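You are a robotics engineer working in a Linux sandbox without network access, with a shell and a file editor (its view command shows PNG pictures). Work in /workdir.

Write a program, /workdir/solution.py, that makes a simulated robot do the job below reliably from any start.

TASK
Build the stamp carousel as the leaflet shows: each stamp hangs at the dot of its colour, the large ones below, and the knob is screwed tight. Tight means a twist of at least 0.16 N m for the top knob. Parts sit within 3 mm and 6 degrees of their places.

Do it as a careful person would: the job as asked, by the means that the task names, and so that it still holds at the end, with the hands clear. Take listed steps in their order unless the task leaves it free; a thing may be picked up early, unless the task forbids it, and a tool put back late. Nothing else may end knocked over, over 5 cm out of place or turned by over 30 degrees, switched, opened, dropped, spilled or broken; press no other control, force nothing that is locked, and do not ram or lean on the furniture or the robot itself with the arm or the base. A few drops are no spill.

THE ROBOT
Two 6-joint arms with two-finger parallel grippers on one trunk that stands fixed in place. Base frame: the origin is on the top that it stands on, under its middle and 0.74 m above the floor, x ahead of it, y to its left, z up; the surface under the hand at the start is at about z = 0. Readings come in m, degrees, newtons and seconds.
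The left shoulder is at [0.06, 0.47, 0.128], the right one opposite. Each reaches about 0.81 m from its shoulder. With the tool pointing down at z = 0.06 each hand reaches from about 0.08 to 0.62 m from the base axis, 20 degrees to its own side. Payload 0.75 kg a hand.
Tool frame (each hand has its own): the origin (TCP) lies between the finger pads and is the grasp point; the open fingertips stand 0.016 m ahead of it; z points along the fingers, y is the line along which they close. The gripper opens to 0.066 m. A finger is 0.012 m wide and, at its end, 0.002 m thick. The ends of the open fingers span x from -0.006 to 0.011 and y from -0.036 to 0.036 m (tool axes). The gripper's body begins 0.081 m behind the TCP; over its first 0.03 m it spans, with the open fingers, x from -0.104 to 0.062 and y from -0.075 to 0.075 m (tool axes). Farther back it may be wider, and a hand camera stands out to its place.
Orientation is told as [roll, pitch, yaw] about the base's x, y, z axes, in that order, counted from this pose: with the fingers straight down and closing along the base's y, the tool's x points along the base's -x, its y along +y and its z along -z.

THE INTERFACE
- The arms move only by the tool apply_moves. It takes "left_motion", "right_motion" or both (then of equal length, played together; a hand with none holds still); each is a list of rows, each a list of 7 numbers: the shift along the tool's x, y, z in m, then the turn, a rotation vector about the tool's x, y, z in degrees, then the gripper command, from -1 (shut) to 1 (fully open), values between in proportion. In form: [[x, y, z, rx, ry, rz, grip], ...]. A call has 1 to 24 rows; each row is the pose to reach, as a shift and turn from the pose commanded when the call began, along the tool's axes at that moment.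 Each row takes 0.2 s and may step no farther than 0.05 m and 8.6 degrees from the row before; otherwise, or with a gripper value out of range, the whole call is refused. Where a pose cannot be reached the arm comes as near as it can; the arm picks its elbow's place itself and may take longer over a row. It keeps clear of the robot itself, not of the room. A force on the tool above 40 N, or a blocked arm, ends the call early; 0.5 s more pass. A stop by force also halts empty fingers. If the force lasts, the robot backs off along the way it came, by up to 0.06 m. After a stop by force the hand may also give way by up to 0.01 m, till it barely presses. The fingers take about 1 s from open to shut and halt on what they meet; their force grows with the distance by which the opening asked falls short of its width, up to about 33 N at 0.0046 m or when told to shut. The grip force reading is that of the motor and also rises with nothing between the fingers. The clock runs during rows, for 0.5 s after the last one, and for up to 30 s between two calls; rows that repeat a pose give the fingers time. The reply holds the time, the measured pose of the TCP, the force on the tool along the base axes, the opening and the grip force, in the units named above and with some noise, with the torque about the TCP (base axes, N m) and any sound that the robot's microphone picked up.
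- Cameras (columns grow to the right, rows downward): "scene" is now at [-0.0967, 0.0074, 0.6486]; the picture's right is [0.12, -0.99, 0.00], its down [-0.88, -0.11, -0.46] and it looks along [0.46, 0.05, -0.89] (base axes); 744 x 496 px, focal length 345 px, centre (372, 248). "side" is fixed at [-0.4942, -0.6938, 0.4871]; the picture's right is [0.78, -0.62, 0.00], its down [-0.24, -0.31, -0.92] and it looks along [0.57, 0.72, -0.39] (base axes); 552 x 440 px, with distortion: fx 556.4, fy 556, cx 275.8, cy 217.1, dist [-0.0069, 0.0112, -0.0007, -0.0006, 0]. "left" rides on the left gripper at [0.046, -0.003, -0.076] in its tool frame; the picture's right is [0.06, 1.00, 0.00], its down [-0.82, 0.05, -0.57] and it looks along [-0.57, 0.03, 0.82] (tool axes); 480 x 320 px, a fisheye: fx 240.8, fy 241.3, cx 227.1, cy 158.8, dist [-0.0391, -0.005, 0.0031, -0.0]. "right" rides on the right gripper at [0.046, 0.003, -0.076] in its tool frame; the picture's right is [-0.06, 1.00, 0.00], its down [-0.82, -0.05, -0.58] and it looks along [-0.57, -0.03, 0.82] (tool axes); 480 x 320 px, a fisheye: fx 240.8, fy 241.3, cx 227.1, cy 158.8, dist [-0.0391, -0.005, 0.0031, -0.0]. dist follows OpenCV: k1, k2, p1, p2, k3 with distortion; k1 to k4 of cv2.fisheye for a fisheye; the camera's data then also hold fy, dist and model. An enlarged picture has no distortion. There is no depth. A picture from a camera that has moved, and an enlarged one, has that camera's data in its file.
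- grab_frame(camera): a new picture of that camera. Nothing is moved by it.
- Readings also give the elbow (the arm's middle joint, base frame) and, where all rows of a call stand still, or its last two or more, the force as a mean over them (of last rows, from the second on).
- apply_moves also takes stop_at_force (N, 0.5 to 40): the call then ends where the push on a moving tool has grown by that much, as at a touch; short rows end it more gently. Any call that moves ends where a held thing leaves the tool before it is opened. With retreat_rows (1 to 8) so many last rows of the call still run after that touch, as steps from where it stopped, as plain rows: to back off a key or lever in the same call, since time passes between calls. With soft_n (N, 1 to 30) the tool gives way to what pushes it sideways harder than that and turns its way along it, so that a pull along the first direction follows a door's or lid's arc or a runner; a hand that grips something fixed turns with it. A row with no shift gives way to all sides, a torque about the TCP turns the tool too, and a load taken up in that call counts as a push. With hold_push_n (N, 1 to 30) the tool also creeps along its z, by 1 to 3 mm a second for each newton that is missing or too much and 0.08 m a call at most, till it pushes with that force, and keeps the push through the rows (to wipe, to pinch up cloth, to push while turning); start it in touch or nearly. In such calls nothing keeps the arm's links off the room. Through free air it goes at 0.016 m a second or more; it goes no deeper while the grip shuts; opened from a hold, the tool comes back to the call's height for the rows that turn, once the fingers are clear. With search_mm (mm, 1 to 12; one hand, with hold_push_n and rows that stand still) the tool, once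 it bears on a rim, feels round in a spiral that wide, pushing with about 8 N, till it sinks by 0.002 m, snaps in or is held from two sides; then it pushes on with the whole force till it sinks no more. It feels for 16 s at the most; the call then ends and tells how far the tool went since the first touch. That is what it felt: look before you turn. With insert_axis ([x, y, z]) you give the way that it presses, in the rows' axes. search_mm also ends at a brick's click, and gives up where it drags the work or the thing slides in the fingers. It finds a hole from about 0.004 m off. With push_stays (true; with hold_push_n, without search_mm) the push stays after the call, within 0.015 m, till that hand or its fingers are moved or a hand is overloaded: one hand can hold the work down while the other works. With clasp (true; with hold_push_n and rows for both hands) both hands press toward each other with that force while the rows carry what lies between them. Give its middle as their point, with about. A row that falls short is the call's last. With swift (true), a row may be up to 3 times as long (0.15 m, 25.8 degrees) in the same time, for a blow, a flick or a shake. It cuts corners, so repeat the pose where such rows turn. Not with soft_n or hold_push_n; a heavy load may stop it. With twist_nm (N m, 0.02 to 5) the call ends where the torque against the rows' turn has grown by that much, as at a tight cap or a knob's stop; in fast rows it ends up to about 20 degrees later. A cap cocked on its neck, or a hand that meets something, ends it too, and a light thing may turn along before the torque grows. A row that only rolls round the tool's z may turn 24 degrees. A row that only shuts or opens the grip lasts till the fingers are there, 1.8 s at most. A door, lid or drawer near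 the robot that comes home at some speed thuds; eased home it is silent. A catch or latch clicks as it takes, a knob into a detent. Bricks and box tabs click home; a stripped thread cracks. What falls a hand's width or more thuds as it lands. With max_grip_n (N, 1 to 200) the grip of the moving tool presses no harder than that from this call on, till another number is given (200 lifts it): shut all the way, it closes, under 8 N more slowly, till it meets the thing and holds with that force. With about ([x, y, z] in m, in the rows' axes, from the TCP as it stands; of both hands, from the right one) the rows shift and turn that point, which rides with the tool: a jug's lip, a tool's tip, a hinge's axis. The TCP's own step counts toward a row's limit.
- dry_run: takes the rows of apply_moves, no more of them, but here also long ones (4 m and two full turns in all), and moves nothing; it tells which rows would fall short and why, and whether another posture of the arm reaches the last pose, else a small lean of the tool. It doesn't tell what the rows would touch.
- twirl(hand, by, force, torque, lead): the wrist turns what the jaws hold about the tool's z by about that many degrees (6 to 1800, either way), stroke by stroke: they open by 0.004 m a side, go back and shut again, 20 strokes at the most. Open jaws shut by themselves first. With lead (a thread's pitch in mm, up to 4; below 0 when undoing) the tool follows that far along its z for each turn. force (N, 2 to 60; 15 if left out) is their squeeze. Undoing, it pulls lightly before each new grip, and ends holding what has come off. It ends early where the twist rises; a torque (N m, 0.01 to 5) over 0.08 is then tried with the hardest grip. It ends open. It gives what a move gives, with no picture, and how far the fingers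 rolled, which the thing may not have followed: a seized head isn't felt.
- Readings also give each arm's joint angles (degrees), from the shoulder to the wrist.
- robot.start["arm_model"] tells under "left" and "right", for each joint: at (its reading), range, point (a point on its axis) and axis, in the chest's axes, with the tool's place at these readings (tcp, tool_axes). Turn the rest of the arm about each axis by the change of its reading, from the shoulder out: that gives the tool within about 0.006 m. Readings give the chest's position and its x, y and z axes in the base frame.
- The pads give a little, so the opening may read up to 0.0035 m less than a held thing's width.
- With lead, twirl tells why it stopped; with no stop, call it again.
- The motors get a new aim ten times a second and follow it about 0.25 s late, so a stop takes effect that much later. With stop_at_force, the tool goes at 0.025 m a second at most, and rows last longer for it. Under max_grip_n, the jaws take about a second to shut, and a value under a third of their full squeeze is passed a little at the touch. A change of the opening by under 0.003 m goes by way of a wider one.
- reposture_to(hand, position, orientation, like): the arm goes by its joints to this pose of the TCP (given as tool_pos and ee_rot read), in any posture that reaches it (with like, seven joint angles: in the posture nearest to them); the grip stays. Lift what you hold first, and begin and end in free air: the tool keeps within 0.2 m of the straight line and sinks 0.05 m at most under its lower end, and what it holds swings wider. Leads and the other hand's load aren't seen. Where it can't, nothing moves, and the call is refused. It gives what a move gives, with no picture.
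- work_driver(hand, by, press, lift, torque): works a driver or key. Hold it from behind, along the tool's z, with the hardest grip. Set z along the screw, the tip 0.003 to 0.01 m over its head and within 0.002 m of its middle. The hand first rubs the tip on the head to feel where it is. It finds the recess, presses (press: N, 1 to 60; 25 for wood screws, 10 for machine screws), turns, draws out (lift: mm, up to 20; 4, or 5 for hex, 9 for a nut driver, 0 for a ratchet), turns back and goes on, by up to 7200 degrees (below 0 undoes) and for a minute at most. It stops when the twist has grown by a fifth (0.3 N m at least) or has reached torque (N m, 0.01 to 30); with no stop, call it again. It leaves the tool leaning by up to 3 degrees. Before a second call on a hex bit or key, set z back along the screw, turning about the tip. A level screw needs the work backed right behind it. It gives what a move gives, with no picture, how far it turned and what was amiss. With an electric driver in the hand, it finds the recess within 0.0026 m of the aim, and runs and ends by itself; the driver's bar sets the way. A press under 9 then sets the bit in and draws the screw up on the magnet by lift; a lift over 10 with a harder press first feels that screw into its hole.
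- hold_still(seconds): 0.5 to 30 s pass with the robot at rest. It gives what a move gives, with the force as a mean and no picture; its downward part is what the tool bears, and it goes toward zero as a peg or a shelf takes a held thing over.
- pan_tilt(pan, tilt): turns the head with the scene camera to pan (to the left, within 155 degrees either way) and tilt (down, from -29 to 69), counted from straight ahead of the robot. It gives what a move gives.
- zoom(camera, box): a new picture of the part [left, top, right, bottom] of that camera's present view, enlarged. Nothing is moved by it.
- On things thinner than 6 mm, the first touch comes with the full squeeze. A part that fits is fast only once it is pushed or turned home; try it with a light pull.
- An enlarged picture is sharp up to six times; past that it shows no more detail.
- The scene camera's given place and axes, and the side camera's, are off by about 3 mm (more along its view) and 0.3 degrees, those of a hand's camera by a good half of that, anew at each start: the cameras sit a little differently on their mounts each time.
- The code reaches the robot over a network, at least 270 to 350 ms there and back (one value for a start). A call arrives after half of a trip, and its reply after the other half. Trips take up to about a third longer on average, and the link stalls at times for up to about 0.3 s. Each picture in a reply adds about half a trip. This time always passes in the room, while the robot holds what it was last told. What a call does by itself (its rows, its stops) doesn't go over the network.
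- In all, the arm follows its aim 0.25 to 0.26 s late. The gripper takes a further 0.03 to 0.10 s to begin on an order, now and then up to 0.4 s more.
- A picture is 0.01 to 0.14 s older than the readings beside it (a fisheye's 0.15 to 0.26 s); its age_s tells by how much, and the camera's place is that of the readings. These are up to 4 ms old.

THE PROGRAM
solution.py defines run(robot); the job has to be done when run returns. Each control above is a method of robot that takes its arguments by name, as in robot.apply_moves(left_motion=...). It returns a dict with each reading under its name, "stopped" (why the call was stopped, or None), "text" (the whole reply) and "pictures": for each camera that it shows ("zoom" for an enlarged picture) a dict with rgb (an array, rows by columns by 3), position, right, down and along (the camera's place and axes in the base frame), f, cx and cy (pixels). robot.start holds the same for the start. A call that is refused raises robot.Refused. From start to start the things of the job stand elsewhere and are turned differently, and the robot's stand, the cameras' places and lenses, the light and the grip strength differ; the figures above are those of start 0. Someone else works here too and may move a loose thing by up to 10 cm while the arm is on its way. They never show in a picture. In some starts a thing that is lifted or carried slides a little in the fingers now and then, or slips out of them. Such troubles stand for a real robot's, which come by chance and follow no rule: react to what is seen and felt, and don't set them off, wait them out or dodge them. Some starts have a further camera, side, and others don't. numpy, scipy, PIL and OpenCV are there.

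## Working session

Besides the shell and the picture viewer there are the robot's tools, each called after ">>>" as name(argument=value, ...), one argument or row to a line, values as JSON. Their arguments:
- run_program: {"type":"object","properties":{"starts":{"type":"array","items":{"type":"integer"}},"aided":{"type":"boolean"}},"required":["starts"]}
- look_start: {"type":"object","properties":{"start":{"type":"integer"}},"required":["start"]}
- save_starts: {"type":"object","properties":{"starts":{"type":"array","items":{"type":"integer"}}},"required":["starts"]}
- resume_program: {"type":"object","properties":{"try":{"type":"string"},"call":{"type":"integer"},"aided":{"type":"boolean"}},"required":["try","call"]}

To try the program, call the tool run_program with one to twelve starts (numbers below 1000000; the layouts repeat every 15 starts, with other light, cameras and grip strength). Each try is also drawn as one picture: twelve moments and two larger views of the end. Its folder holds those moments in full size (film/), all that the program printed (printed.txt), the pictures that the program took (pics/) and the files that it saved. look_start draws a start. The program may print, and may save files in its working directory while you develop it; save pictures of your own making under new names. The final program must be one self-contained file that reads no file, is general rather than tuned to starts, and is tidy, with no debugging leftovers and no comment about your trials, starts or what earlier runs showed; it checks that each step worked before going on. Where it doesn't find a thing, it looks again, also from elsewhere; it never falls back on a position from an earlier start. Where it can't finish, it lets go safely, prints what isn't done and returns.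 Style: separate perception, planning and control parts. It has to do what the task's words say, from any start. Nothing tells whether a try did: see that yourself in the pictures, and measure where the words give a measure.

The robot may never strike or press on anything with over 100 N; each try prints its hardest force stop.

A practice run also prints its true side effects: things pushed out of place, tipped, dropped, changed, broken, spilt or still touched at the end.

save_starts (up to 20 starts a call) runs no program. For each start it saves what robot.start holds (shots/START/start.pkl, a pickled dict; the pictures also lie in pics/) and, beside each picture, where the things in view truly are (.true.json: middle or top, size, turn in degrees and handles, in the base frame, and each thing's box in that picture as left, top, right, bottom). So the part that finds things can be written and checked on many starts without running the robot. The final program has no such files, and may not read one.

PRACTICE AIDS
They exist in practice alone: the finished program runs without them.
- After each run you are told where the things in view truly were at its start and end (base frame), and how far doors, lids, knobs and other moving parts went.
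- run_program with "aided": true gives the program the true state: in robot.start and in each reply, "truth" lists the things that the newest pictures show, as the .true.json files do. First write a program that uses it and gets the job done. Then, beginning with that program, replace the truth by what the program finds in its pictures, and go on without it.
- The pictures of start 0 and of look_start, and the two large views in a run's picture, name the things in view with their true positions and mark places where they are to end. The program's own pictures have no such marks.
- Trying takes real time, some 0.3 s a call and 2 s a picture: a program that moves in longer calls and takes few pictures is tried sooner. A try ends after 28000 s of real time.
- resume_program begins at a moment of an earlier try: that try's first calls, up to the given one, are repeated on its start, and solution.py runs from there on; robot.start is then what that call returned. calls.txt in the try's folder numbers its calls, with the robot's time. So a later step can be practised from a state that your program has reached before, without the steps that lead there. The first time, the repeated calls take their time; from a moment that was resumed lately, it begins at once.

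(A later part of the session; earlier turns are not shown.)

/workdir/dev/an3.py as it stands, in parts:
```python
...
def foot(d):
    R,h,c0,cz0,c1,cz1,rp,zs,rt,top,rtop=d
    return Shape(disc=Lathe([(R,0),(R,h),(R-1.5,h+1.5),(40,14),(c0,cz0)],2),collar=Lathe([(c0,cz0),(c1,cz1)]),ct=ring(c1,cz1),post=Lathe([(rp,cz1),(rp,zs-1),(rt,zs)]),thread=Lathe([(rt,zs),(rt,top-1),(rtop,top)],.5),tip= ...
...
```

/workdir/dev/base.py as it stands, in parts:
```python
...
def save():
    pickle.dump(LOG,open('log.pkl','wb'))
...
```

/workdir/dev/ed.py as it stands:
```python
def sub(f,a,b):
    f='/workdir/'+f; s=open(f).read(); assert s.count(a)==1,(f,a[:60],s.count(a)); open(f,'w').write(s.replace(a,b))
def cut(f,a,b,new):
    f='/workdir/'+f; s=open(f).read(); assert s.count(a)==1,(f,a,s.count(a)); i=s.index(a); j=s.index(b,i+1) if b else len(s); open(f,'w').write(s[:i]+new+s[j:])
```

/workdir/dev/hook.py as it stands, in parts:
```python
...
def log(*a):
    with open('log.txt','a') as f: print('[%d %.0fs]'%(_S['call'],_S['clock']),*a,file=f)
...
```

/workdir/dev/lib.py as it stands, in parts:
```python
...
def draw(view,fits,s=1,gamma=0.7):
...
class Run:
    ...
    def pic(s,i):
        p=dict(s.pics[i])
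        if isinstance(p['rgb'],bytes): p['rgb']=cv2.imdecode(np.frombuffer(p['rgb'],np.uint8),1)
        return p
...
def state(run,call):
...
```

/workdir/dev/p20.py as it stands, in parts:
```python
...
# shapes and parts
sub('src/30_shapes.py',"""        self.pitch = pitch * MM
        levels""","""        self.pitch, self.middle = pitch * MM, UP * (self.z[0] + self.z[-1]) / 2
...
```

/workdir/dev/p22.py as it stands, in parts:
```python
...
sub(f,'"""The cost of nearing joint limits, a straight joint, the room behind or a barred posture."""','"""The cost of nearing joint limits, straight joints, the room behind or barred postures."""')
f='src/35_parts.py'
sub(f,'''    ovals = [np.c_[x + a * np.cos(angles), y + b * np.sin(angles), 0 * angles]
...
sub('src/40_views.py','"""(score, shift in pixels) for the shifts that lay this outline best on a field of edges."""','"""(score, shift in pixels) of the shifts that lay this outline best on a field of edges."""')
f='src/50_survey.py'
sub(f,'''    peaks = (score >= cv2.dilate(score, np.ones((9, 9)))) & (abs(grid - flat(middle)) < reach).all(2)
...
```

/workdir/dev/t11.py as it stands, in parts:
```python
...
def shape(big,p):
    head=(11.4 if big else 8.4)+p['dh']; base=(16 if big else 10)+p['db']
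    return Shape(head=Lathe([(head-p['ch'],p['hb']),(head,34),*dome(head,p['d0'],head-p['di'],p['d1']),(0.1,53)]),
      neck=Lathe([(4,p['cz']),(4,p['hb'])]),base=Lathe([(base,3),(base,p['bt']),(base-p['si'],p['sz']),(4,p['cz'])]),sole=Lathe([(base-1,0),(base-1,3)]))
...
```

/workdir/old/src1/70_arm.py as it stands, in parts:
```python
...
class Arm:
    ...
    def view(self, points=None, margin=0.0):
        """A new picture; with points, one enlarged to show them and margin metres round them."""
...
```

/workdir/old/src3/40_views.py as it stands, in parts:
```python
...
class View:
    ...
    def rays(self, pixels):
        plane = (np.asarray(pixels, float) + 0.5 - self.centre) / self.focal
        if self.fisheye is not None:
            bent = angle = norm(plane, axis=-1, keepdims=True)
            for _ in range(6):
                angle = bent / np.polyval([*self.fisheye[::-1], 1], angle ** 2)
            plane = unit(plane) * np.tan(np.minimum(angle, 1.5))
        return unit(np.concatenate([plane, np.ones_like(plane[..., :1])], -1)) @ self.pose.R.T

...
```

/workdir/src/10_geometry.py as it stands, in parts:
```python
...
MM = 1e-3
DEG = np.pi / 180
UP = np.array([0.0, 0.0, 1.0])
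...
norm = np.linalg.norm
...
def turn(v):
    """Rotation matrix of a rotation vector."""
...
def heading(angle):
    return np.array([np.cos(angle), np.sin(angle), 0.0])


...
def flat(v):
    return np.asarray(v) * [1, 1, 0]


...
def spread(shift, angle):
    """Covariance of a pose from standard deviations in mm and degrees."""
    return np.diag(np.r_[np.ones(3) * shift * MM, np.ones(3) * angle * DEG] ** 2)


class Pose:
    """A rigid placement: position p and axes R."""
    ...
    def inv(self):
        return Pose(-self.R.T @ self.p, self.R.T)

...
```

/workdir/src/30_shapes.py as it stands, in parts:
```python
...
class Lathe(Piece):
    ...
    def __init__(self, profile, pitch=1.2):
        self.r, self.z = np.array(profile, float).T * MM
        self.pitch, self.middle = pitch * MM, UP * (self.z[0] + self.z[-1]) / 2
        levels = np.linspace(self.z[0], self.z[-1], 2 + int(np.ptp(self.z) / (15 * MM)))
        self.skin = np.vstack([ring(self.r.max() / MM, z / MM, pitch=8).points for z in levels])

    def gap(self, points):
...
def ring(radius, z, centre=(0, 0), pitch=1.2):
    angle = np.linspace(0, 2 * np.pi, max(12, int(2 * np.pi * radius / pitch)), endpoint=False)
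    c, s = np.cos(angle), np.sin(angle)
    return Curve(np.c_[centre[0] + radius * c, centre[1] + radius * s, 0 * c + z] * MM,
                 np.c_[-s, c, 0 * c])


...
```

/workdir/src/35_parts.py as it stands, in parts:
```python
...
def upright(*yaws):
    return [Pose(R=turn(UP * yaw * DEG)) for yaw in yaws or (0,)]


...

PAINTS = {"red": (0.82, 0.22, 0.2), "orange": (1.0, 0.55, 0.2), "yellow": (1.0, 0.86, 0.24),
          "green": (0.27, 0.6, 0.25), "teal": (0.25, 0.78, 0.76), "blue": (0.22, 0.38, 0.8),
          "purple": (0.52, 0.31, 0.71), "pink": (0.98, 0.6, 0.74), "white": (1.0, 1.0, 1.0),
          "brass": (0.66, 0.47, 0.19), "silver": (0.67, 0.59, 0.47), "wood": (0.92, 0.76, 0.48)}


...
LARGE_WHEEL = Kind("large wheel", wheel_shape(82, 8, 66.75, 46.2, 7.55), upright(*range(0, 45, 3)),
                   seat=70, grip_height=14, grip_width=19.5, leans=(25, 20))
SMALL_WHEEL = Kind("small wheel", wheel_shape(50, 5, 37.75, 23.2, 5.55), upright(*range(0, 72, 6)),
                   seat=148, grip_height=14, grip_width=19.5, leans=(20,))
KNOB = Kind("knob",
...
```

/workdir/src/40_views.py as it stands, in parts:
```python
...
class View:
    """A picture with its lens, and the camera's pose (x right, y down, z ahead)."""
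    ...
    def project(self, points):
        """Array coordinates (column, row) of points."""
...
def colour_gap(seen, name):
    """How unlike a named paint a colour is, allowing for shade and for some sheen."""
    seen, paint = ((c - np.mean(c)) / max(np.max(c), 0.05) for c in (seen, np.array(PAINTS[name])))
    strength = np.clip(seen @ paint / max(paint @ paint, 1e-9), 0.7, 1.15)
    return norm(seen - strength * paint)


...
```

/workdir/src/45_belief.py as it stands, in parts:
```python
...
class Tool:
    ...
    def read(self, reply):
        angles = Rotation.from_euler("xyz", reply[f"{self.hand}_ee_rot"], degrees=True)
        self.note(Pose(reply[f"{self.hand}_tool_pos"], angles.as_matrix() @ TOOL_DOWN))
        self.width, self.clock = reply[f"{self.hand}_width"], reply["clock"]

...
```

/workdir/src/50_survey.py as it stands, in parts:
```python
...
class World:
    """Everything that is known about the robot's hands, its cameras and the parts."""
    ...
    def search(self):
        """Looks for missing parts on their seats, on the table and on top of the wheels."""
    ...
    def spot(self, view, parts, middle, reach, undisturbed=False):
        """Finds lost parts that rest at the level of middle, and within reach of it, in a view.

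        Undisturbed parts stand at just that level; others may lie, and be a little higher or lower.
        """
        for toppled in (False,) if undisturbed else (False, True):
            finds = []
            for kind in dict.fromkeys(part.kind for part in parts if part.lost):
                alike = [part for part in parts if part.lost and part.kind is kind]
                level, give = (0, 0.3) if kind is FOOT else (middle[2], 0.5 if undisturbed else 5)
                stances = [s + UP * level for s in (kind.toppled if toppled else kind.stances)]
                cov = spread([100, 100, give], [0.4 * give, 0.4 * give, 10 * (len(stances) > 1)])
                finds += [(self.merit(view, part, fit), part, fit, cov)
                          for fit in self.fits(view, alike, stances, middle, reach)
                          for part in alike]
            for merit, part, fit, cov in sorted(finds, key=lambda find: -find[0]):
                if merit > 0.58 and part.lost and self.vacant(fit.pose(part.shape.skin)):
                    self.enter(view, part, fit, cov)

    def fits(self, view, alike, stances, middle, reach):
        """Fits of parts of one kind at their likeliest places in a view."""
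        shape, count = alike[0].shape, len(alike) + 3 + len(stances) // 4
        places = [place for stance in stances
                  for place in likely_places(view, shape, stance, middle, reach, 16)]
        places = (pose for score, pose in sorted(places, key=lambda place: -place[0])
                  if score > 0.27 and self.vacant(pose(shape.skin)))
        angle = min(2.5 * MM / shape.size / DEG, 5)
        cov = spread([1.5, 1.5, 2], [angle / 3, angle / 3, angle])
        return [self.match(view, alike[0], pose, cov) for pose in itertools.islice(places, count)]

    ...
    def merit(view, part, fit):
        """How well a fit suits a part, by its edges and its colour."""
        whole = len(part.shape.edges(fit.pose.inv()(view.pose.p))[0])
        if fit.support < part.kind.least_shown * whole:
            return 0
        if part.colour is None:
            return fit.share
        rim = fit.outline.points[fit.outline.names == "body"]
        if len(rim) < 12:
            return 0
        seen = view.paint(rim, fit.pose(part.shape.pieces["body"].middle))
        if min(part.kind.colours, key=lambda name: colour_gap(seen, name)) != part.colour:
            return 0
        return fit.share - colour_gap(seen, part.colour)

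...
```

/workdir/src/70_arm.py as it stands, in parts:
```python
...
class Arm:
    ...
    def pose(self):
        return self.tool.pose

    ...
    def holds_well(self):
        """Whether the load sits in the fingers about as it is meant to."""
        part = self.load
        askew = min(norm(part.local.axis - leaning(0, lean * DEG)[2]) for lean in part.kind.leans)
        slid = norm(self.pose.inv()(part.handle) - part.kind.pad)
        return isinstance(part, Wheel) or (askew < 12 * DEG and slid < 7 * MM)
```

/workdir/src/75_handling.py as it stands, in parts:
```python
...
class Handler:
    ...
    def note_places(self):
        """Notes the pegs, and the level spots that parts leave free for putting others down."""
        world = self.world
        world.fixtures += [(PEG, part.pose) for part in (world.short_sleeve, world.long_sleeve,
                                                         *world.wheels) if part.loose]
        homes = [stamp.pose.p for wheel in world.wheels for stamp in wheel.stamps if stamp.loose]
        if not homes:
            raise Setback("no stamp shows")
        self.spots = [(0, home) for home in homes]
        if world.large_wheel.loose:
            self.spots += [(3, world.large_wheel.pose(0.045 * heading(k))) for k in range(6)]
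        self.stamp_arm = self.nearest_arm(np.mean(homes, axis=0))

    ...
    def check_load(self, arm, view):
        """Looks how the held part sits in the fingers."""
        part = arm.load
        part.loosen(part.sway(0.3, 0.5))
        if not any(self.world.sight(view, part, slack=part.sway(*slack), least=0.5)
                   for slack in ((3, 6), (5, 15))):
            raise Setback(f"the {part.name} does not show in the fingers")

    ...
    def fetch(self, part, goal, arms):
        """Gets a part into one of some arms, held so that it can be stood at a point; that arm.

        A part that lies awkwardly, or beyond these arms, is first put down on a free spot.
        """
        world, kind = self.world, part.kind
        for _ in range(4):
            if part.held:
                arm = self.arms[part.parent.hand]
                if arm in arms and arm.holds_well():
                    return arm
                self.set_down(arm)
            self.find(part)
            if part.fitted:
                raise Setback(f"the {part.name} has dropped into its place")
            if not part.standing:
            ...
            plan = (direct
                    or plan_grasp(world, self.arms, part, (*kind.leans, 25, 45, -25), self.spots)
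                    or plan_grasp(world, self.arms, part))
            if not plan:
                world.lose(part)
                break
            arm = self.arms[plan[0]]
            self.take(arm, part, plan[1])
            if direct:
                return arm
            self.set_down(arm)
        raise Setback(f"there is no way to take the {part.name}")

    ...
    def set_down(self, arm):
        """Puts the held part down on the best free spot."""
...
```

```bash
cd /workdir/dev && cat > p24.py <<'E'
from ed import *
sub('src/30_shapes.py','''        self.skin = np.vstack([ring(self.r.max() / MM, z / MM, pitch=8).points for z in levels])
''','''        rings = [ring(self.r.max() / MM, z / MM, pitch=8).points for z in levels]
        self.skin = np.vstack([self.middle, *rings])
''')
sub('src/35_parts.py','''"silver": (0.67, 0.59, 0.47), "wood": (0.92, 0.76, 0.48)}
''','''"silver": (0.67, 0.59, 0.47)}
METALS = ("brass", "silver")
''')
sub('src/50_survey.py','''        if min(part.kind.colours, key=lambda name: colour_gap(seen, name)) != part.colour:
''','''        rivals = METALS if part.colour in METALS else part.kind.colours
        if min(rivals, key=partial(colour_gap, seen)) != part.colour:
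''')
E
python3 p24.py; cd ..; grep -c wood src/*.py | tr '\n' ' '; dev/lg 028_start8 255 345 165 | grep -v -E " fit |stock" | head -64
```

```text
src/10_geometry.py:0 src/20_chain.py:0 src/30_shapes.py:0 src/35_parts.py:0 src/40_views.py:0 src/45_belief.py:0 src/50_survey.py:0 src/60_planning.py:0 src/70_arm.py:0 src/75_handling.py:0 src/80_steps.py:0 src/90_job.py:0 [255 384s] SETBACK the teal large stamp slipped out of the right hand
[255 384s] == recover
[255 384s]     route [[108.0, -114.0, 133.0], [287.0, -364.0, 180.0]] worst [0.0, 0.0, 0.0] 0.5s
[257 389s]     travel right [ 287. -364.  180.] miss [0.7 0.3 1. ] q [ 24. -20. 120.  -0.  82.   3.] F [5.9, 2.7, 2.1] w 38.0
[258 389s]     seen foot scene [177.7  17.3   0. ] tilt 0.1 yaw -0.0 err [4.7 2.4 0.5] true tilt 0
[258 389s]     seen large wheel scene [177.4  17.3  70. ] tilt 1.9 yaw -126.4 err [4.6 2.4 0. ] true tilt 2
[261 389s] == hang_next large wheel
[262 389s]   -- take right green large stamp 
[262 389s]     route [[287.0, -364.0, 181.0], [192.0, -138.0, 92.0]] worst [0.0, 0.0, 0.0] 0.4s
[264 403s]     travel right [ 192. -138.   92.] miss [ 0.2 -1.2  1.6] q [ 68.  -2. 119.  -0.  54.   2.] F [-2.2, -6.8, -1.6] w 38.0
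[265 403s]     seen green large stamp right [ 191.8 -138.7    8. ] tilt 0.0 yaw 0.0 err [ 4.8  1.3 -0.5] true tilt 0
[266 406s]     glide miss [0.8 0.7 2.2] F [0.6, 0.1, 3.9] w 38.0
[269 409s]     settle 3 [ 0.2 -0.  -0.3] trim [ 0.01  0.03  0.06  0.   -0.11  0.03]
[270 410s]     grip (0, 25) 24.3 F [2.0, -0.8, 2.9] w 21.6
[271 412s]     glide miss [-0.8 -0.2 -1. ] F [-0.3, -1.3, -5.3] w 21.6 load [ 190.7 -139.1   29. ] tilt 0.3 yaw 0.0 err [4.8 2.  0.5] true tilt 0
[271 412s]     route [[191.0, -138.0, 108.0], [72.0, -48.0, 157.0]] worst [0.0, 0.0, 3.7] 1.0s
[273 417s]     travel right [ 73.   2. 107.] miss [ 1.3 -0.8 -1. ] q [ 83.  22.  84.  11.  73. -64.] F [-1.0, -11.0, -2.3] w 21.6 load [73.5  0.2 52.4] tilt 2.0 yaw 
[274 417s]     held green large stamp right [0.5 0.3 0.3] [-10.   -0.6] err [2.6 2.2 0.2] true tilt 2
[274 417s]     seen large wheel right [177.4  17.4  70.1] tilt 2.1 yaw -126.6 err [4.6 2.5 0.1] true tilt 2
[275 419s]     glide miss [-0.2 -0.5 -0.7] F [-2.7, -11.0, -2.1] w 21.6 load [88.7  3.6 52.5] tilt 2.0 yaw 79.9 err [ 3.5  0.  -0.1] true tilt 1
[277 426s]     glide miss [-17.    7.5  10.2] F [-8.6, -7.6, 9.2] w 21.6 load [170.1 -40.9  58. ] tilt 2.0 yaw 82.5 err [ 4.   1.  -0.5] true tilt 3
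[278 426s]     held green large stamp right [0.6 0.3 0.4] [-9.9 -0.7] err [ 4.5  3.  -0.3] true tilt 3
[278 426s]     UNSEEN large wheel right
[278 426s] SETBACK the large wheel does not stand as expected
[279 430s]     glide miss [ 0.1  0.2 -0.2] F [3.3, 9.3, -0.4] w 21.6 load [163.6 -87.8  52.1] tilt 2.1 yaw 80.3 err [ 4.5  0.6 -0.5] true tilt 3
[279 430s] == recover
[279 430s]     route [[152.0, -135.0, 132.0], [288.0, -364.0, 155.0]] worst [1.3, 0.0, 0.0] 0.4s
[282 438s]     travel right [ 288. -364.  155.] miss [-0.1  0.1  1. ] q [ 25. -26. 130.  -1.  67.   3.] F [5.1, 3.4, 2.4] w 21.6 load [ 286.6 -364.3  101. ] tilt 0.1
[283 438s]     seen foot scene [183.8  28.9   0.1] tilt 0.1 yaw -0.0 err [3.8 2.  0.6] true tilt 0
[283 438s]     seen large wheel scene [183.8  28.7  70.1] tilt 2.2 yaw -82.1 err [4.1 1.9 0.1] true tilt 2
[284 438s] == hang_next large wheel
[284 438s]     route [[288.0, -364.0, 156.0], [114.0, -103.0, 134.0]] worst [0.0, 0.0, 0.9] 0.4s
[286 446s]     travel right [121. -54. 109.] miss [-0.8  0.2 -1.3] q [ 82.  10. 101.  -2.  63.  13.] F [-1.5, -7.8, -1.3] w 21.6 load [118.5 -56.4  52.8] tilt 2.3 ya
[287 446s]     held green large stamp right [0.5 0.2 0.4] [-8.7 -0.6] err [ 4.8  2.2 -0.2] true tilt 1
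[287 446s]     seen large wheel right [183.8  28.7  70.1] tilt 2.7 yaw -82.5 err [4.1 2.  0.1] true tilt 2
[288 448s]     glide miss [-0.3  0.6  0.1] F [-1.3, -9.8, -1.7] w 21.6 load [128.9 -41.9  54.3] tilt 2.6 yaw 4.4 err [ 3.6  1.  -1.2] true tilt 2
[289 453s]     glide miss [-0.2 -0.4 -0.7] F [-3.6, -9.2, -0.6] w 21.6 load [192.8 -39.2  48.5] tilt 2.8 yaw 4.3 err [ 2.7  0.7 -1.1] true tilt 2
[290 453s]     held green large stamp right [0.6 0.2 0.5] [-8.4 -0.6] err [ 3.7  2.1 -1. ] true tilt 2
[290 453s]     seen large wheel right [183.8  28.7  70.1] tilt 2.1 yaw -35.9 err [3.9 2.  0.1] true tilt 2
[291 455s]     settle 1 [ 0.6  0.1 -0.5] trim [ 0.06  0.01  0.05 -0.08 -0.07  0.11]
[292 457s]     glide miss [0.1 0.1 0.9] F [2.2, 1.2, 3.1] w 21.6 load [194.2 -38.4  44.3] tilt 2.0 yaw 4.7 err [ 3.5  1.4 -1.2] true tilt 1
[293 458s]     grip (0.0378,) 0.1 F [1.4, 1.5, 3.8] w 37.6
[294 459s]     glide miss [ 0.9 -0.3 -2.2] F [0.6, -0.9, -5.1] w 37.6
[295 459s]     seen large wheel right [183.8  28.6  70.1] tilt 1.4 yaw -35.3 err [4.  2.7 0.1] true tilt 0
[295 459s]     hung green large stamp right rad/tan/z [-0.5  0.3  0.4] tilt 0.9 err [4.2 2.3 0.3] true tilt 0
[295 459s] == hang_next large wheel
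[296 459s]   -- take right yellow large stamp 
[296 459s]     route [[196.0, -34.0, 125.0], [81.0, -322.0, 91.0]] worst [0.0, 0.0, 0.0] 0.3s
[298 465s]     travel right [  81. -322.   91.] miss [0.5 2.9 0.5] q [ 82. -26. 143.  -1.  76.   3.] F [2.0, 4.9, 0.3] w 37.6
[299 465s]     seen yellow large stamp right [  81.  -326.3    8. ] tilt 0.0 yaw -0.0 err [ 7.   0.7 -0.5] true tilt 0
[300 468s]     glide miss [0.2 1.1 0.8] F [0.9, 0.6, 3.7] w 37.6
[301 469s]     grip (0, 25) 23.9 F [-1.1, 0.5, 5.2] w 21.6
[302 471s]     glide miss [ 0.3 -0.1 -0.5] F [0.0, -0.2, -5.6] w 21.6 load [  81.6 -326.7   29.5] tilt 0.3 yaw -0.0 err [6.5 1.4 0. ] true tilt 0
[302 471s]     route [[82.0, -321.0, 134.0], [111.0, -109.0, 132.0]] worst [0.0, 0.0, 1.0] 0.4s
[304 477s]     travel right [118. -59. 107.] miss [-0.  -0.2  0. ] q [  87.   11.  100.  -12.   67. -108.] F [-2.3, -7.2, -0.9] w 21.6 load [122.5 -58.6  52.5] tilt 
[305 477s]     held yellow large stamp right [1.1 0.2 1. ] [11.4 -0.8] err [ 3.6  2.2 -1.5] true tilt 1
[305 477s]     seen large wheel right [183.8  28.7  70.1] tilt 1.0 yaw -35.5 err [4.  2.8 0.1] true tilt 0
[306 479s]     glide miss [-0.6  1.3 -0.7] F [-1.7, -9.0, -2.4] w 21.6 load [131.6 -42.8  50.9] tilt 0.9 yaw 120.2 err [ 4.7 -0.4 -1.6] true tilt 0
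[307 482s]     glide miss [ 0.1 -1.   0.8] F [-1.4, -2.0, 1.6] w 21.6 load [126.   -7.6  48.9] tilt 1.0 yaw 120.2 err [ 4.1 -0.1 -1.6] true tilt 0
[308 482s]     held yellow large stamp right [1.1 0.3 0.9] [11.4 -0.9] err [ 3.3  2.7 -1.5] true tilt 0
[308 482s]     seen large wheel right [183.6  28.9  70.1] tilt 0.7 yaw -58.8 err [3.7 2.  0.1] true tilt 0
[310 485s]     settle 2 [0.4 0.1 0.6] trim [ 0.06  0.06  0.03 -0.04 -0.08  0.1 ]
[311 486s]     glide miss [-0.3 -0.4  0.8] F [0.6, 2.1, 2.6] w 21.6 load [125.4  -6.4  42.6] tilt 0.7 yaw 120.1 err [ 4.7 -1.2 -0.9] true tilt 0
[312 488s]     grip (0.0378,) 0.0 F [0.0, -2.7, 1.4] w 37.6
```

```bash
cd /workdir/runs && python3 - <<'E'
import glob,re,numpy as np
n=0
for f in sorted(glob.glob('0[12]*/log.txt')):
    L=open(f).read()
    if L.count('-- take')<10: continue
    n+=1; out=[]
    for seg in L.split('-- take')[1:]:
        if 'grasp w' in seg[:200] or 'INJECT' in seg: continue
        m=re.search(r'\[(\d+) \d+s\]     held (.*?) (?:left|right) \[([^\]]*)\] \[([^\]]*)\]',seg)
        if m:
            p=np.array(m[3].split(),float); a=np.array(m[4].split(),float)
            if np.linalg.norm(p)>3 or ('stamp' in m[2] and min(abs(a[0]-x) for x in (-10,0,12))>3.5): out.append('%s@%s %s %s'%(m[2],m[1],p,a))
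        if 'slipped' in seg: out.append('SLIP '+seg[:30].split('\n')[0])
    if out: print(f[:11],out)
print(n)
E
```

```text
016_start20 ['short sleeve@50 [ 3.4 -0.   1.3] [-30.6   0. ]']
016_start25 ['long sleeve@267 [ 3.3 -0.1  1.2] [-26.9   0. ]']
016_start27 ['knob@454 [3.5 0.  0.3] [-0.4 -0.3]']
017_start28 ['SLIP  right red large stamp ']
017_start29 ['short sleeve@35 [ 2.5 -0.   2.1] [-30.8   0. ]']
019_start30 ['yellow large stamp@248 [3.5 0.2 0.8] [11.9 -0.4]']
019_start33 ['SLIP  right blue large stamp ', 'SLIP  right teal large stamp ', 'small wheel@406 [-0.5 -0.1 -3. ] [-20.2  -0.1]']
019_start34 ['SLIP  left small wheel ']
019_start38 ['short sleeve@54 [-2.7 -0.  -2.1] [-30.   -0.2]', 'blue large stamp@300 [10.1 -0.6 34.9] [30.  -1.2]', 'blue large stamp@327 [-1.4 -0.1  1.5] [51.4  0.4]']
019_start39 ['short sleeve@56 [-2.7 -0.  -2. ] [-30.4  -0.1]']
021_start47 ['short sleeve@34 [ 7.8 -0.2  5.7] [-32.4   1.5]']
021_start48 ['small wheel@308 [ 3.   0.1 -0.8] [-19.8  -0.1]', 'knob@440 [2.6 0.1 1.5] [-0.7 -0.1]']
028_start1/ ['blue large stamp@319 [-0.   0.2  1.5] [41.  -0.4]']
028_start4/ ['orange large stamp@296 [33.6  0.2  6.8] [56.8  0.2]', 'orange large stamp@312 [-0.   0.3  2.2] [46.6 -0.7]', 'blue small stamp@519 [31.3 -0.5 14.8] [53.  -1.1]', 'blue small stamp@535 [-1.6  0.1  1.4] [51.5  0.6]']
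028_start8/ ['teal large stamp@327 [-29.7   1.2  18.8] [-51.2   1.3]', 'teal large stamp@345 [2.2 0.1 2. ] [-54.7   0.6]']
44
```

```bash
cd /workdir && dev/lg 021_start47 26 46 170 | grep -v -E " fit |stock" | head -24; echo; grep -B9 -m1 "slipped" runs/017_start28/log.txt | grep -v " fit " | cut -c1-190; echo; grep -B7 -E "(blue|teal) large stamp slipped" runs/019_start33/log.txt | grep -v " fit "| cut -c1-190
```

```text
[26 43s]     seen short sleeve left [185.7 145.4   8. ] tilt 0.0 yaw -0.0 
[27 44s]     glide miss [ 1.4 -0.5 -2.3] F [3.4, -6.3, -1.7] w 35.0
[28 46s]     glide miss [ 0.4 -1.  -0.7] F [1.8, 0.0, 2.4] w 35.0
[29 48s]     grip (0, 25) 22.0 F [-0.2, 1.0, 1.0] w 18.9
[30 50s]     glide miss [ 0.3  1.2 -1.2] F [1.9, 0.1, -5.6] w 17.8 load [186.  146.6  28.8] tilt 0.2 yaw -0.0 
[31 50s]     seen foot scene [158.1 -37.6   0. ] tilt 0.0 yaw 0.0 
[31 50s]     route [[186.0, 149.0, 156.0], [158.0, -35.0, 250.0]] worst [0.0, 0.0, 0.0] 0.6s
[33 55s]     travel left [158. -35. 250.] miss [-2.3  0.2  0.5] q [-78.   9.  79.  -3.  58.  -3.] F [-1.0, 9.0, -5.1] w 17.8 load [155.9 -37.3 203.5] tilt 0.1 yaw 4.4 
[34 55s]     held short sleeve left [ 7.8 -0.2  5.7] [-32.4   1.5] 
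[35 56s]     glide miss [-0.7 -0.5 -0.7] F [2.6, -11.3, 2.1] w 17.8 load [157.3 -37.6 187.4] tilt 0.4 yaw 4.9 
[36 56s]     held short sleeve left [ 9.3 -0.2  7.9] [-29.7   1.1] 
[36 56s]     seen foot left [158.5 -38.    0. ] tilt 0.1 yaw -0.0 
[37 56s]     held short sleeve scene [ 9.1 -0.2  9.3] [-29.7   1.1] 
[38 59s]     settle 1 [-0.5 -0.3  0.2] trim [ 0.02  0.01 -0.02 -0.01  0.04  0.05]
[39 59s]     held short sleeve left [ 9.2 -0.2  9. ] [-29.6   1.1] 
[39 59s]     seen foot left [158.8 -37.9   0. ] tilt 0.1 yaw -0.0 
[40 59s]     UNSEEN short sleeve scene
[42 62s]     settle 2 [-0.8 -0.2 -0.8] trim [ 0.05 -0.   -0.   -0.02 -0.02  0.08]
[43 64s]     glide miss [-0.2  0.   1.1] F [-0.3, -7.3, 2.8] w 17.8 load [158.8 -37.7 174.6] tilt 0.1 yaw 4.9 
[44 64s]     held short sleeve left [ 9.2 -0.2  8.8] [-29.6   1.1] 
[45 65s]     grip (0, 6) 7.6 F [1.1, -7.7, 2.5] w 18.2 load [158.9 -38.1 174. ] tilt 0.2 yaw 4.9 
[46 67s]     glide miss [-0.4  0.1  0.4] F [-0.8, -1.2, 3.5] w 18.2 load [158.3 -37.8 162.3] tilt 0.3 yaw 4.9 

[157 260s]     seen teal large stamp right [  69.5 -166.9    8. ] tilt 0.0 yaw -0.0 err [-8.5  0.  -0.5] true tilt 0
[158 262s]     glide miss [0.3 0.3 1.2] F [-0.2, 0.3, 4.2] w 37.6
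[159 264s]     settle 1 [0.1 0.7 0.6] trim [ 0.01  0.    0.03  0.05  0.04 -0.06]
[160 265s]     grip (0, 25) 22.4 F [0.6, -0.8, 3.3] w 21.8
[161 267s]     glide miss [ 0.   0.2 -0.3] F [0.6, 0.6, -4.7] w 21.8 load [  69.3 -166.6   29.6] tilt 0.2 yaw 0.1 err [-7.7 -0.7  0.1] true tilt 0
[161 267s]     route [[69.0, -166.0, 84.0], [148.0, -143.0, 130.0]] worst [0.0, 0.0, 0.9] 0.4s
[162 267s]   >> INJECT teal large stamp [  69.3 -166.6   29.6] tilt 0.2 yaw 0.1
[164 271s]   LOSE teal large stamp [163. -97.  51.] tilt 1.4 yaw -4.0 no truth
[165 273s] SETBACK the teal large stamp slipped out of the right hand

[236 371s]     travel right [ 205. -246.   92.] miss [-0.6  1.9  0.3] q [ 58. -17. 135.  -1.  51.   1.] F [2.2, 5.6, -0.3] w 37.5
[237 371s]     seen blue large stamp right [ 205.  -246.9    7.8] tilt 0.0 yaw -0.0 err [-3.   0.1 -0.7] true tilt 0
[238 374s]     glide miss [-1.8  0.7 -0.2] F [-1.4, 1.7, 3.9] w 37.5
[239 375s]     settle 1 [-0.5  0.8  0. ] trim [-0.06 -0.04  0.06  0.07  0.06 -0.12]
[240 376s]     grip (0, 25) 22.7 F [-3.1, -0.3, 0.6] w 21.6
[241 378s]   LOSE blue large stamp [ 204.3 -246.4   27.9] tilt 0.1 yaw 0.1 err [-0.7 -0.4 19.4] true tilt 0
[242 380s] SETBACK the blue large stamp slipped out of the right hand
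--
[271 422s]     travel right [  68. -144.   92.] miss [-1.9 -0.4  3. ] q [ 89.  -7. 124.  -1.  51.   1.] F [0.5, 0.8, 2.2] w 37.5
[272 422s]     seen teal large stamp right [  67.4 -144.6    8.3] tilt 0.0 yaw 0.0 err [ 0.4 -1.6 -0.2] true tilt 0
[273 425s]     glide miss [-0.8  1.1  0. ] F [1.0, 0.7, 3.7] w 37.5
[274 426s]     settle 1 [-0.9  0.2  0.1] trim [-0.02 -0.01  0.    0.02  0.09 -0.07]
[275 427s]     grip (0, 25) 22.5 F [-0.6, 4.5, -0.1] w 21.6
[276 429s]   LOSE teal large stamp [  66. -145.   30.] tilt 0.1 yaw -0.0 err [ 2.  -1.  21.5] true tilt 0
[277 430s] SETBACK the teal large stamp slipped out of the right hand
```

```bash
cd /workdir && grep -B9 -m1 "red large stamp slipped" runs/017_start28/log.txt | grep -v " fit " | cut -c1-190; cd runs; python3 - <<'E'
import glob,re,numpy as np
for f in sorted(glob.glob('0[012]*/log.txt')):
    L=open(f).read(); out=[]
    for seg in L.split('-- take')[1:]:
        m=re.search(r'\[(\d+) \d+s\]     grip \(0, 25\).*? w ([\d.]+)',seg)
        if not m: continue
        ws=[(int(a),k,float(b)) for a,k,b in re.findall(r'\[(\d+) \d+s\]     (glide|travel) .*? w ([\d.]+) load',seg.split('grip (0, 6)')[0])]
        last=float(m[2])
        for c,k,w in ws:
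            if abs(w-last)>0.55: out.append('%s@%d(+%d %s) %.1f>%.1f'%(seg.split('\n')[0].strip(),c,c-int(m[1]),k,last,w))
            last=w
    if out: print(f[:11],out)
E
```

```text
[250 414s]     seen red large stamp right [ 135.5 -225.3    8. ] tilt 0.0 yaw -0.0 err [-9.5 -2.3 -0.5] true tilt 0
[251 417s]     glide miss [ 0.2 -0.5  1.1] F [-0.3, 1.3, 3.3] w 37.6
[252 418s]     settle 1 [ 0.2 -0.3  0.7] trim [ 0.05  0.    0.01 -0.03  0.    0.02]
[253 419s]     grip (0, 25) 22.4 F [1.3, 1.2, 0.8] w 21.6
[254 421s]     glide miss [ 0.6 -0.5 -0.3] F [1.4, -0.1, -5.1] w 21.6 load [ 136.1 -225.9   29.7] tilt 0.1 yaw -0.1 err [-8.9 -2.8  0.2] true tilt 0
[254 421s]     route [[136.0, -226.0, 83.0], [149.0, -144.0, 129.0]] worst [0.0, 0.0, 0.9] 0.4s
[256 423s]   >> INJECT red large stamp [ 140.4 -205.5   42. ] tilt 0.2 yaw 0.8
[258 427s]   LOSE red large stamp [161.8 -98.   50.7] tilt 0.2 yaw 4.7 no truth
[259 428s] SETBACK the red large stamp slipped out of the right hand
015_start2/ ['right red large stamp@113(+1 glide) 21.6>22.2', 'right red large stamp@114(+2 travel) 22.2>21.6']
016_start22 ['left long sleeve@247(+1 glide) 18.6>17.8']
016_start25 ['right short sleeve@29(+1 glide) 18.6>18.0']
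016_start27 ['right short sleeve@41(+15 glide) 18.8>18.1']
017_start16 ['left large wheel@83(+15 glide) 18.9>18.2']
019_start31 ['left long sleeve@263(+5 travel) 18.9>17.5']
019_start34 ['left small wheel@358(+1 glide) 18.1>18.9']
021_start42 ['left short sleeve@32(+1 glide) 18.7>17.9']
021_start44 ['right blue small stamp@375(+1 glide) 15.6>16.4', 'right blue small stamp@377(+3 travel) 16.4>15.6', 'right green small stamp@394(+1 glide) 15.6>16.4', 'right green small stamp@396(+3 travel) 16.4>15.6']
021_start46 ['right red small stamp@354(+1 glide) 15.7>16.3', 'right red small stamp@356(+3 travel) 16.3>15.7']
021_start47 ['left short sleeve@30(+1 glide) 18.9>17.8']
021_start50 ['left long sleeve@280(+14 glide) 18.5>17.9']
028_start5/ ['right orange large stamp@93(+1 glide) 21.6>22.4']
```

```bash
cd /workdir/dev && cat > p25.py <<'E'
from ed import *
f='src/75_handling.py'
sub(f,'''        for _ in range(4):
            if part.held:''','''        for _ in range(6):
            if part.held:''')
sub(f,'''            if direct:
                return arm
            self.set_down(arm)
''','''            if not direct:
                self.set_down(arm)
            elif kind.reversible or isinstance(part, Wheel):
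                return arm
            else:
                self.check_load(arm, arm.camera.view(part.skin, 0.015))
''')
sub(f,'''        if world.large_wheel.loose:
''','''        self.spots += [(5, flat(world.foot.pose.p) + 0.095 * heading(k)) for k in (-0.4, 0, 0.4)]
        if world.large_wheel.loose:
''')
sub('src/70_arm.py','''        slid = norm(self.pose.inv()(part.handle) - part.kind.pad)
        return isinstance(part, Wheel) or (askew < 12 * DEG and slid < 7 * MM)
''','''        slid = self.pose.inv()(part.handle) - part.kind.pad
        return isinstance(part, Wheel) or (askew < 12 * DEG and norm(slid / [7, 7, 4.5]) < MM)
''')
f='src/35_parts.py'
sub(f,'''PAINTS = {''','''def propped(radius, span):
    """Stances of a wheel whose rim rests on the ground and whose other side lies on something."""
    return [Pose(UP * radius * MM * np.sin(tilt * DEG), turn(heading(side * DEG) * tilt * DEG)) @ yaw
            for tilt in (10, 22) for side in range(0, 360, 45)
            for yaw in upright(*np.arange(5) * span / 5)]


PAINTS = {''')
sub(f,'''                   seat=70, grip_height=14,''','''                   propped(82, 45), seat=70, grip_height=14,''')
sub(f,'''                   seat=148, grip_height=14,''','''                   propped(50, 72), seat=148, grip_height=14,''')
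f='src/50_survey.py'
sub(f,'for fit in self.fits(view, alike, stances, middle, reach)','for fit in self.fits(view, alike, stances, middle, reach, give)')
sub(f,'def fits(self, view, alike, stances, middle, reach):','def fits(self, view, alike, stances, middle, reach, give):')
sub(f,'''        cov = spread([1.5, 1.5, 2], [angle / 3, angle / 3, angle])
''','''        cov = spread([1.5, 1.5, 2], np.maximum([angle / 3, angle / 3, angle], 0.7 * give))
''')
E
python3 p25.py; cat > t23.py <<'E'
from lib import *
import re,time
from PIL import Image
ims=[]
for n,nm in (('019_start35','large'),('019_start36','small'),('028_start6','large'),('028_start8','small')):
    R=Run(n); L=open(R.dir+'/log.txt').read()
    c=int(re.search(r'the %s wheel slipped.*?\[(\d+) \d+s\] == recover'%nm,L,re.S)[1]); j=state(R,c); w=j.world; part=getattr(w,nm+'_wheel')
    ks=[k for k in R.kw if k>c and R.kw[k]['camera']=='scene'][:22]
    T=[t for k in ks for t in R.calls[k][2]['truth'] if nm+' wheel' in t['name']][0]; ctr=np.array(T['centre'])
    def mk(k):
        v=View(R.pic(k),w.overhead); v.pose=w.overhead.pose; return v
    v=min((mk(k) for k in ks if R.pic(k)['f']<1500),key=lambda v:norm(v.project(ctr)-v.size/2))
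    t=time.time(); best=[]
    m0=World.merit
    def m(v,p,f): r=m0(v,p,f); best.append((r,f)); return r
    w.merit=m
    w.spot(v,[part],flat(ctr)+UP*(.004 if ctr[2]<.07 else .074),.16)
    r,f=max(best,key=lambda x:x[0])
    print(n,'lost',part.lost,'%.2f'%r,np.round((f.pose(part.shape.middle)-ctr)*1e3),'tilt %.0f true %s'%(f.pose.tilt/DEG,T['tilt']),len(best),'%.1fs'%(time.time()-t))
    im=draw(v,f); u=v.project(ctr); rr=int(.11*v.focal[0]/norm(ctr-v.pose.p)); ims.append(cv2.resize(cv2.getRectSubPix(im,(2*rr,2*rr),tuple(map(float,u))),(400,400)))
Image.fromarray(np.hstack(ims)).save('/workdir/pics/a.png')
E
python3 t23.py
```

```text
019_start35 lost True 0.00 [101. 124. -30.] tilt 0 true 25 25 14.8s
019_start36 lost False 0.82 [-5.  3. -7.] tilt 6 true 10 1 2.2s
028_start6 lost False 0.80 [-3.  4. -8.] tilt 5 true 5 4 2.3s
028_start8 lost True 0.00 [100. -52.  -7.] tilt 2 true 180 25 19.4s
```

View /workdir/pics/a.png

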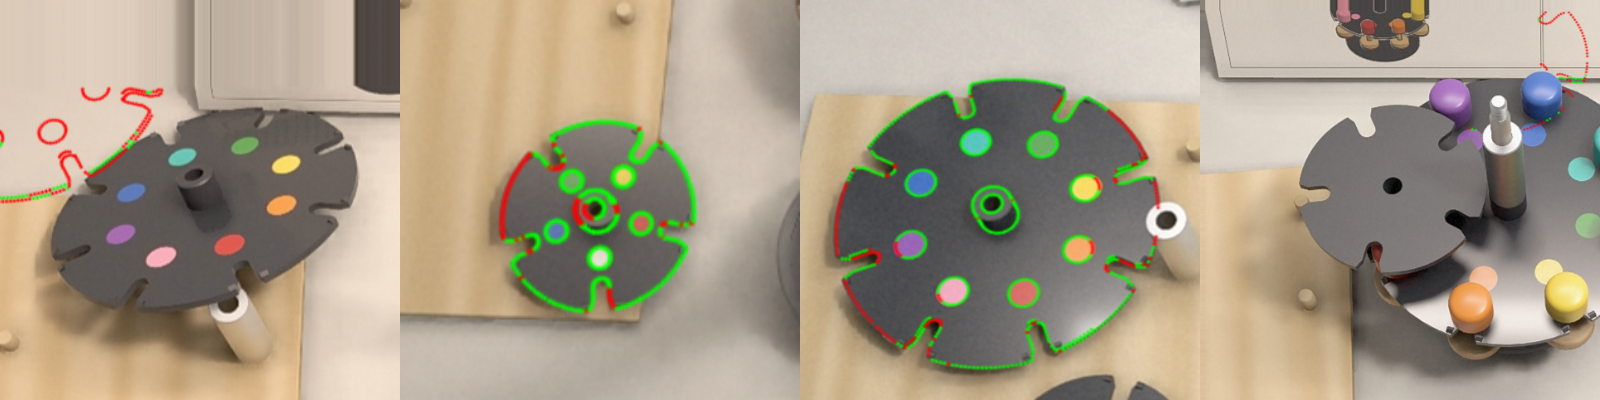

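```bash
cd /workdir; wc -l src/*.py; grep -n "propped" -r src; cat mk; ls dev | head -100
```

```text
   138 src/10_geometry.py
    51 src/20_chain.py
   212 src/30_shapes.py
   163 src/35_parts.py
   230 src/40_views.py
   164 src/45_belief.py
   375 src/50_survey.py
   300 src/60_planning.py
   168 src/70_arm.py
   224 src/75_handling.py
   304 src/80_steps.py
   115 src/90_job.py
  2444 total
src/35_parts.py:61:def propped(radius, span):
src/35_parts.py:111:                   propped(82, 45), seat=70, grip_height=14, grip_width=19.5, leans=(25, 20))
src/35_parts.py:113:                   propped(50, 72), seat=148, grip_height=14, grip_width=19.5, leans=(20,))
#!/bin/bash
cd /workdir; cat src/*.py $1 dev/hook.py > solution.py; python3 -m py_compile solution.py; date
an1.py
an2.py
an3.py
an4.py
an5.py
an6.py
an7.py
an8.py
an9.py
audit.py
base.py
cal.pkl
e1.py
e10.py
e11.py
e12.py
e13.py
e2.py
e3.py
e4.py
e5.py
e6.py
e7.py
e8.py
e9.py
ed.py
held.py
hook.py
jumps.py
kin.py
lg
lib.py
lint.py
p1.py
p2.py
p20.py
p21.py
p22.py
p23.py
p24.py
p25.py
p3.py
p4.py
resume.py
show.py
sum.sh
t1.py
t10.py
t11.py
t12.py
t13.py
t14.py
t15.py
t16.py
t2.py
t20.py
t21.py
t22.py
t23.py
t3.py
t4.py
t5.py
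t6.py
t7.py
t8.py
t9.py
ut.py
```

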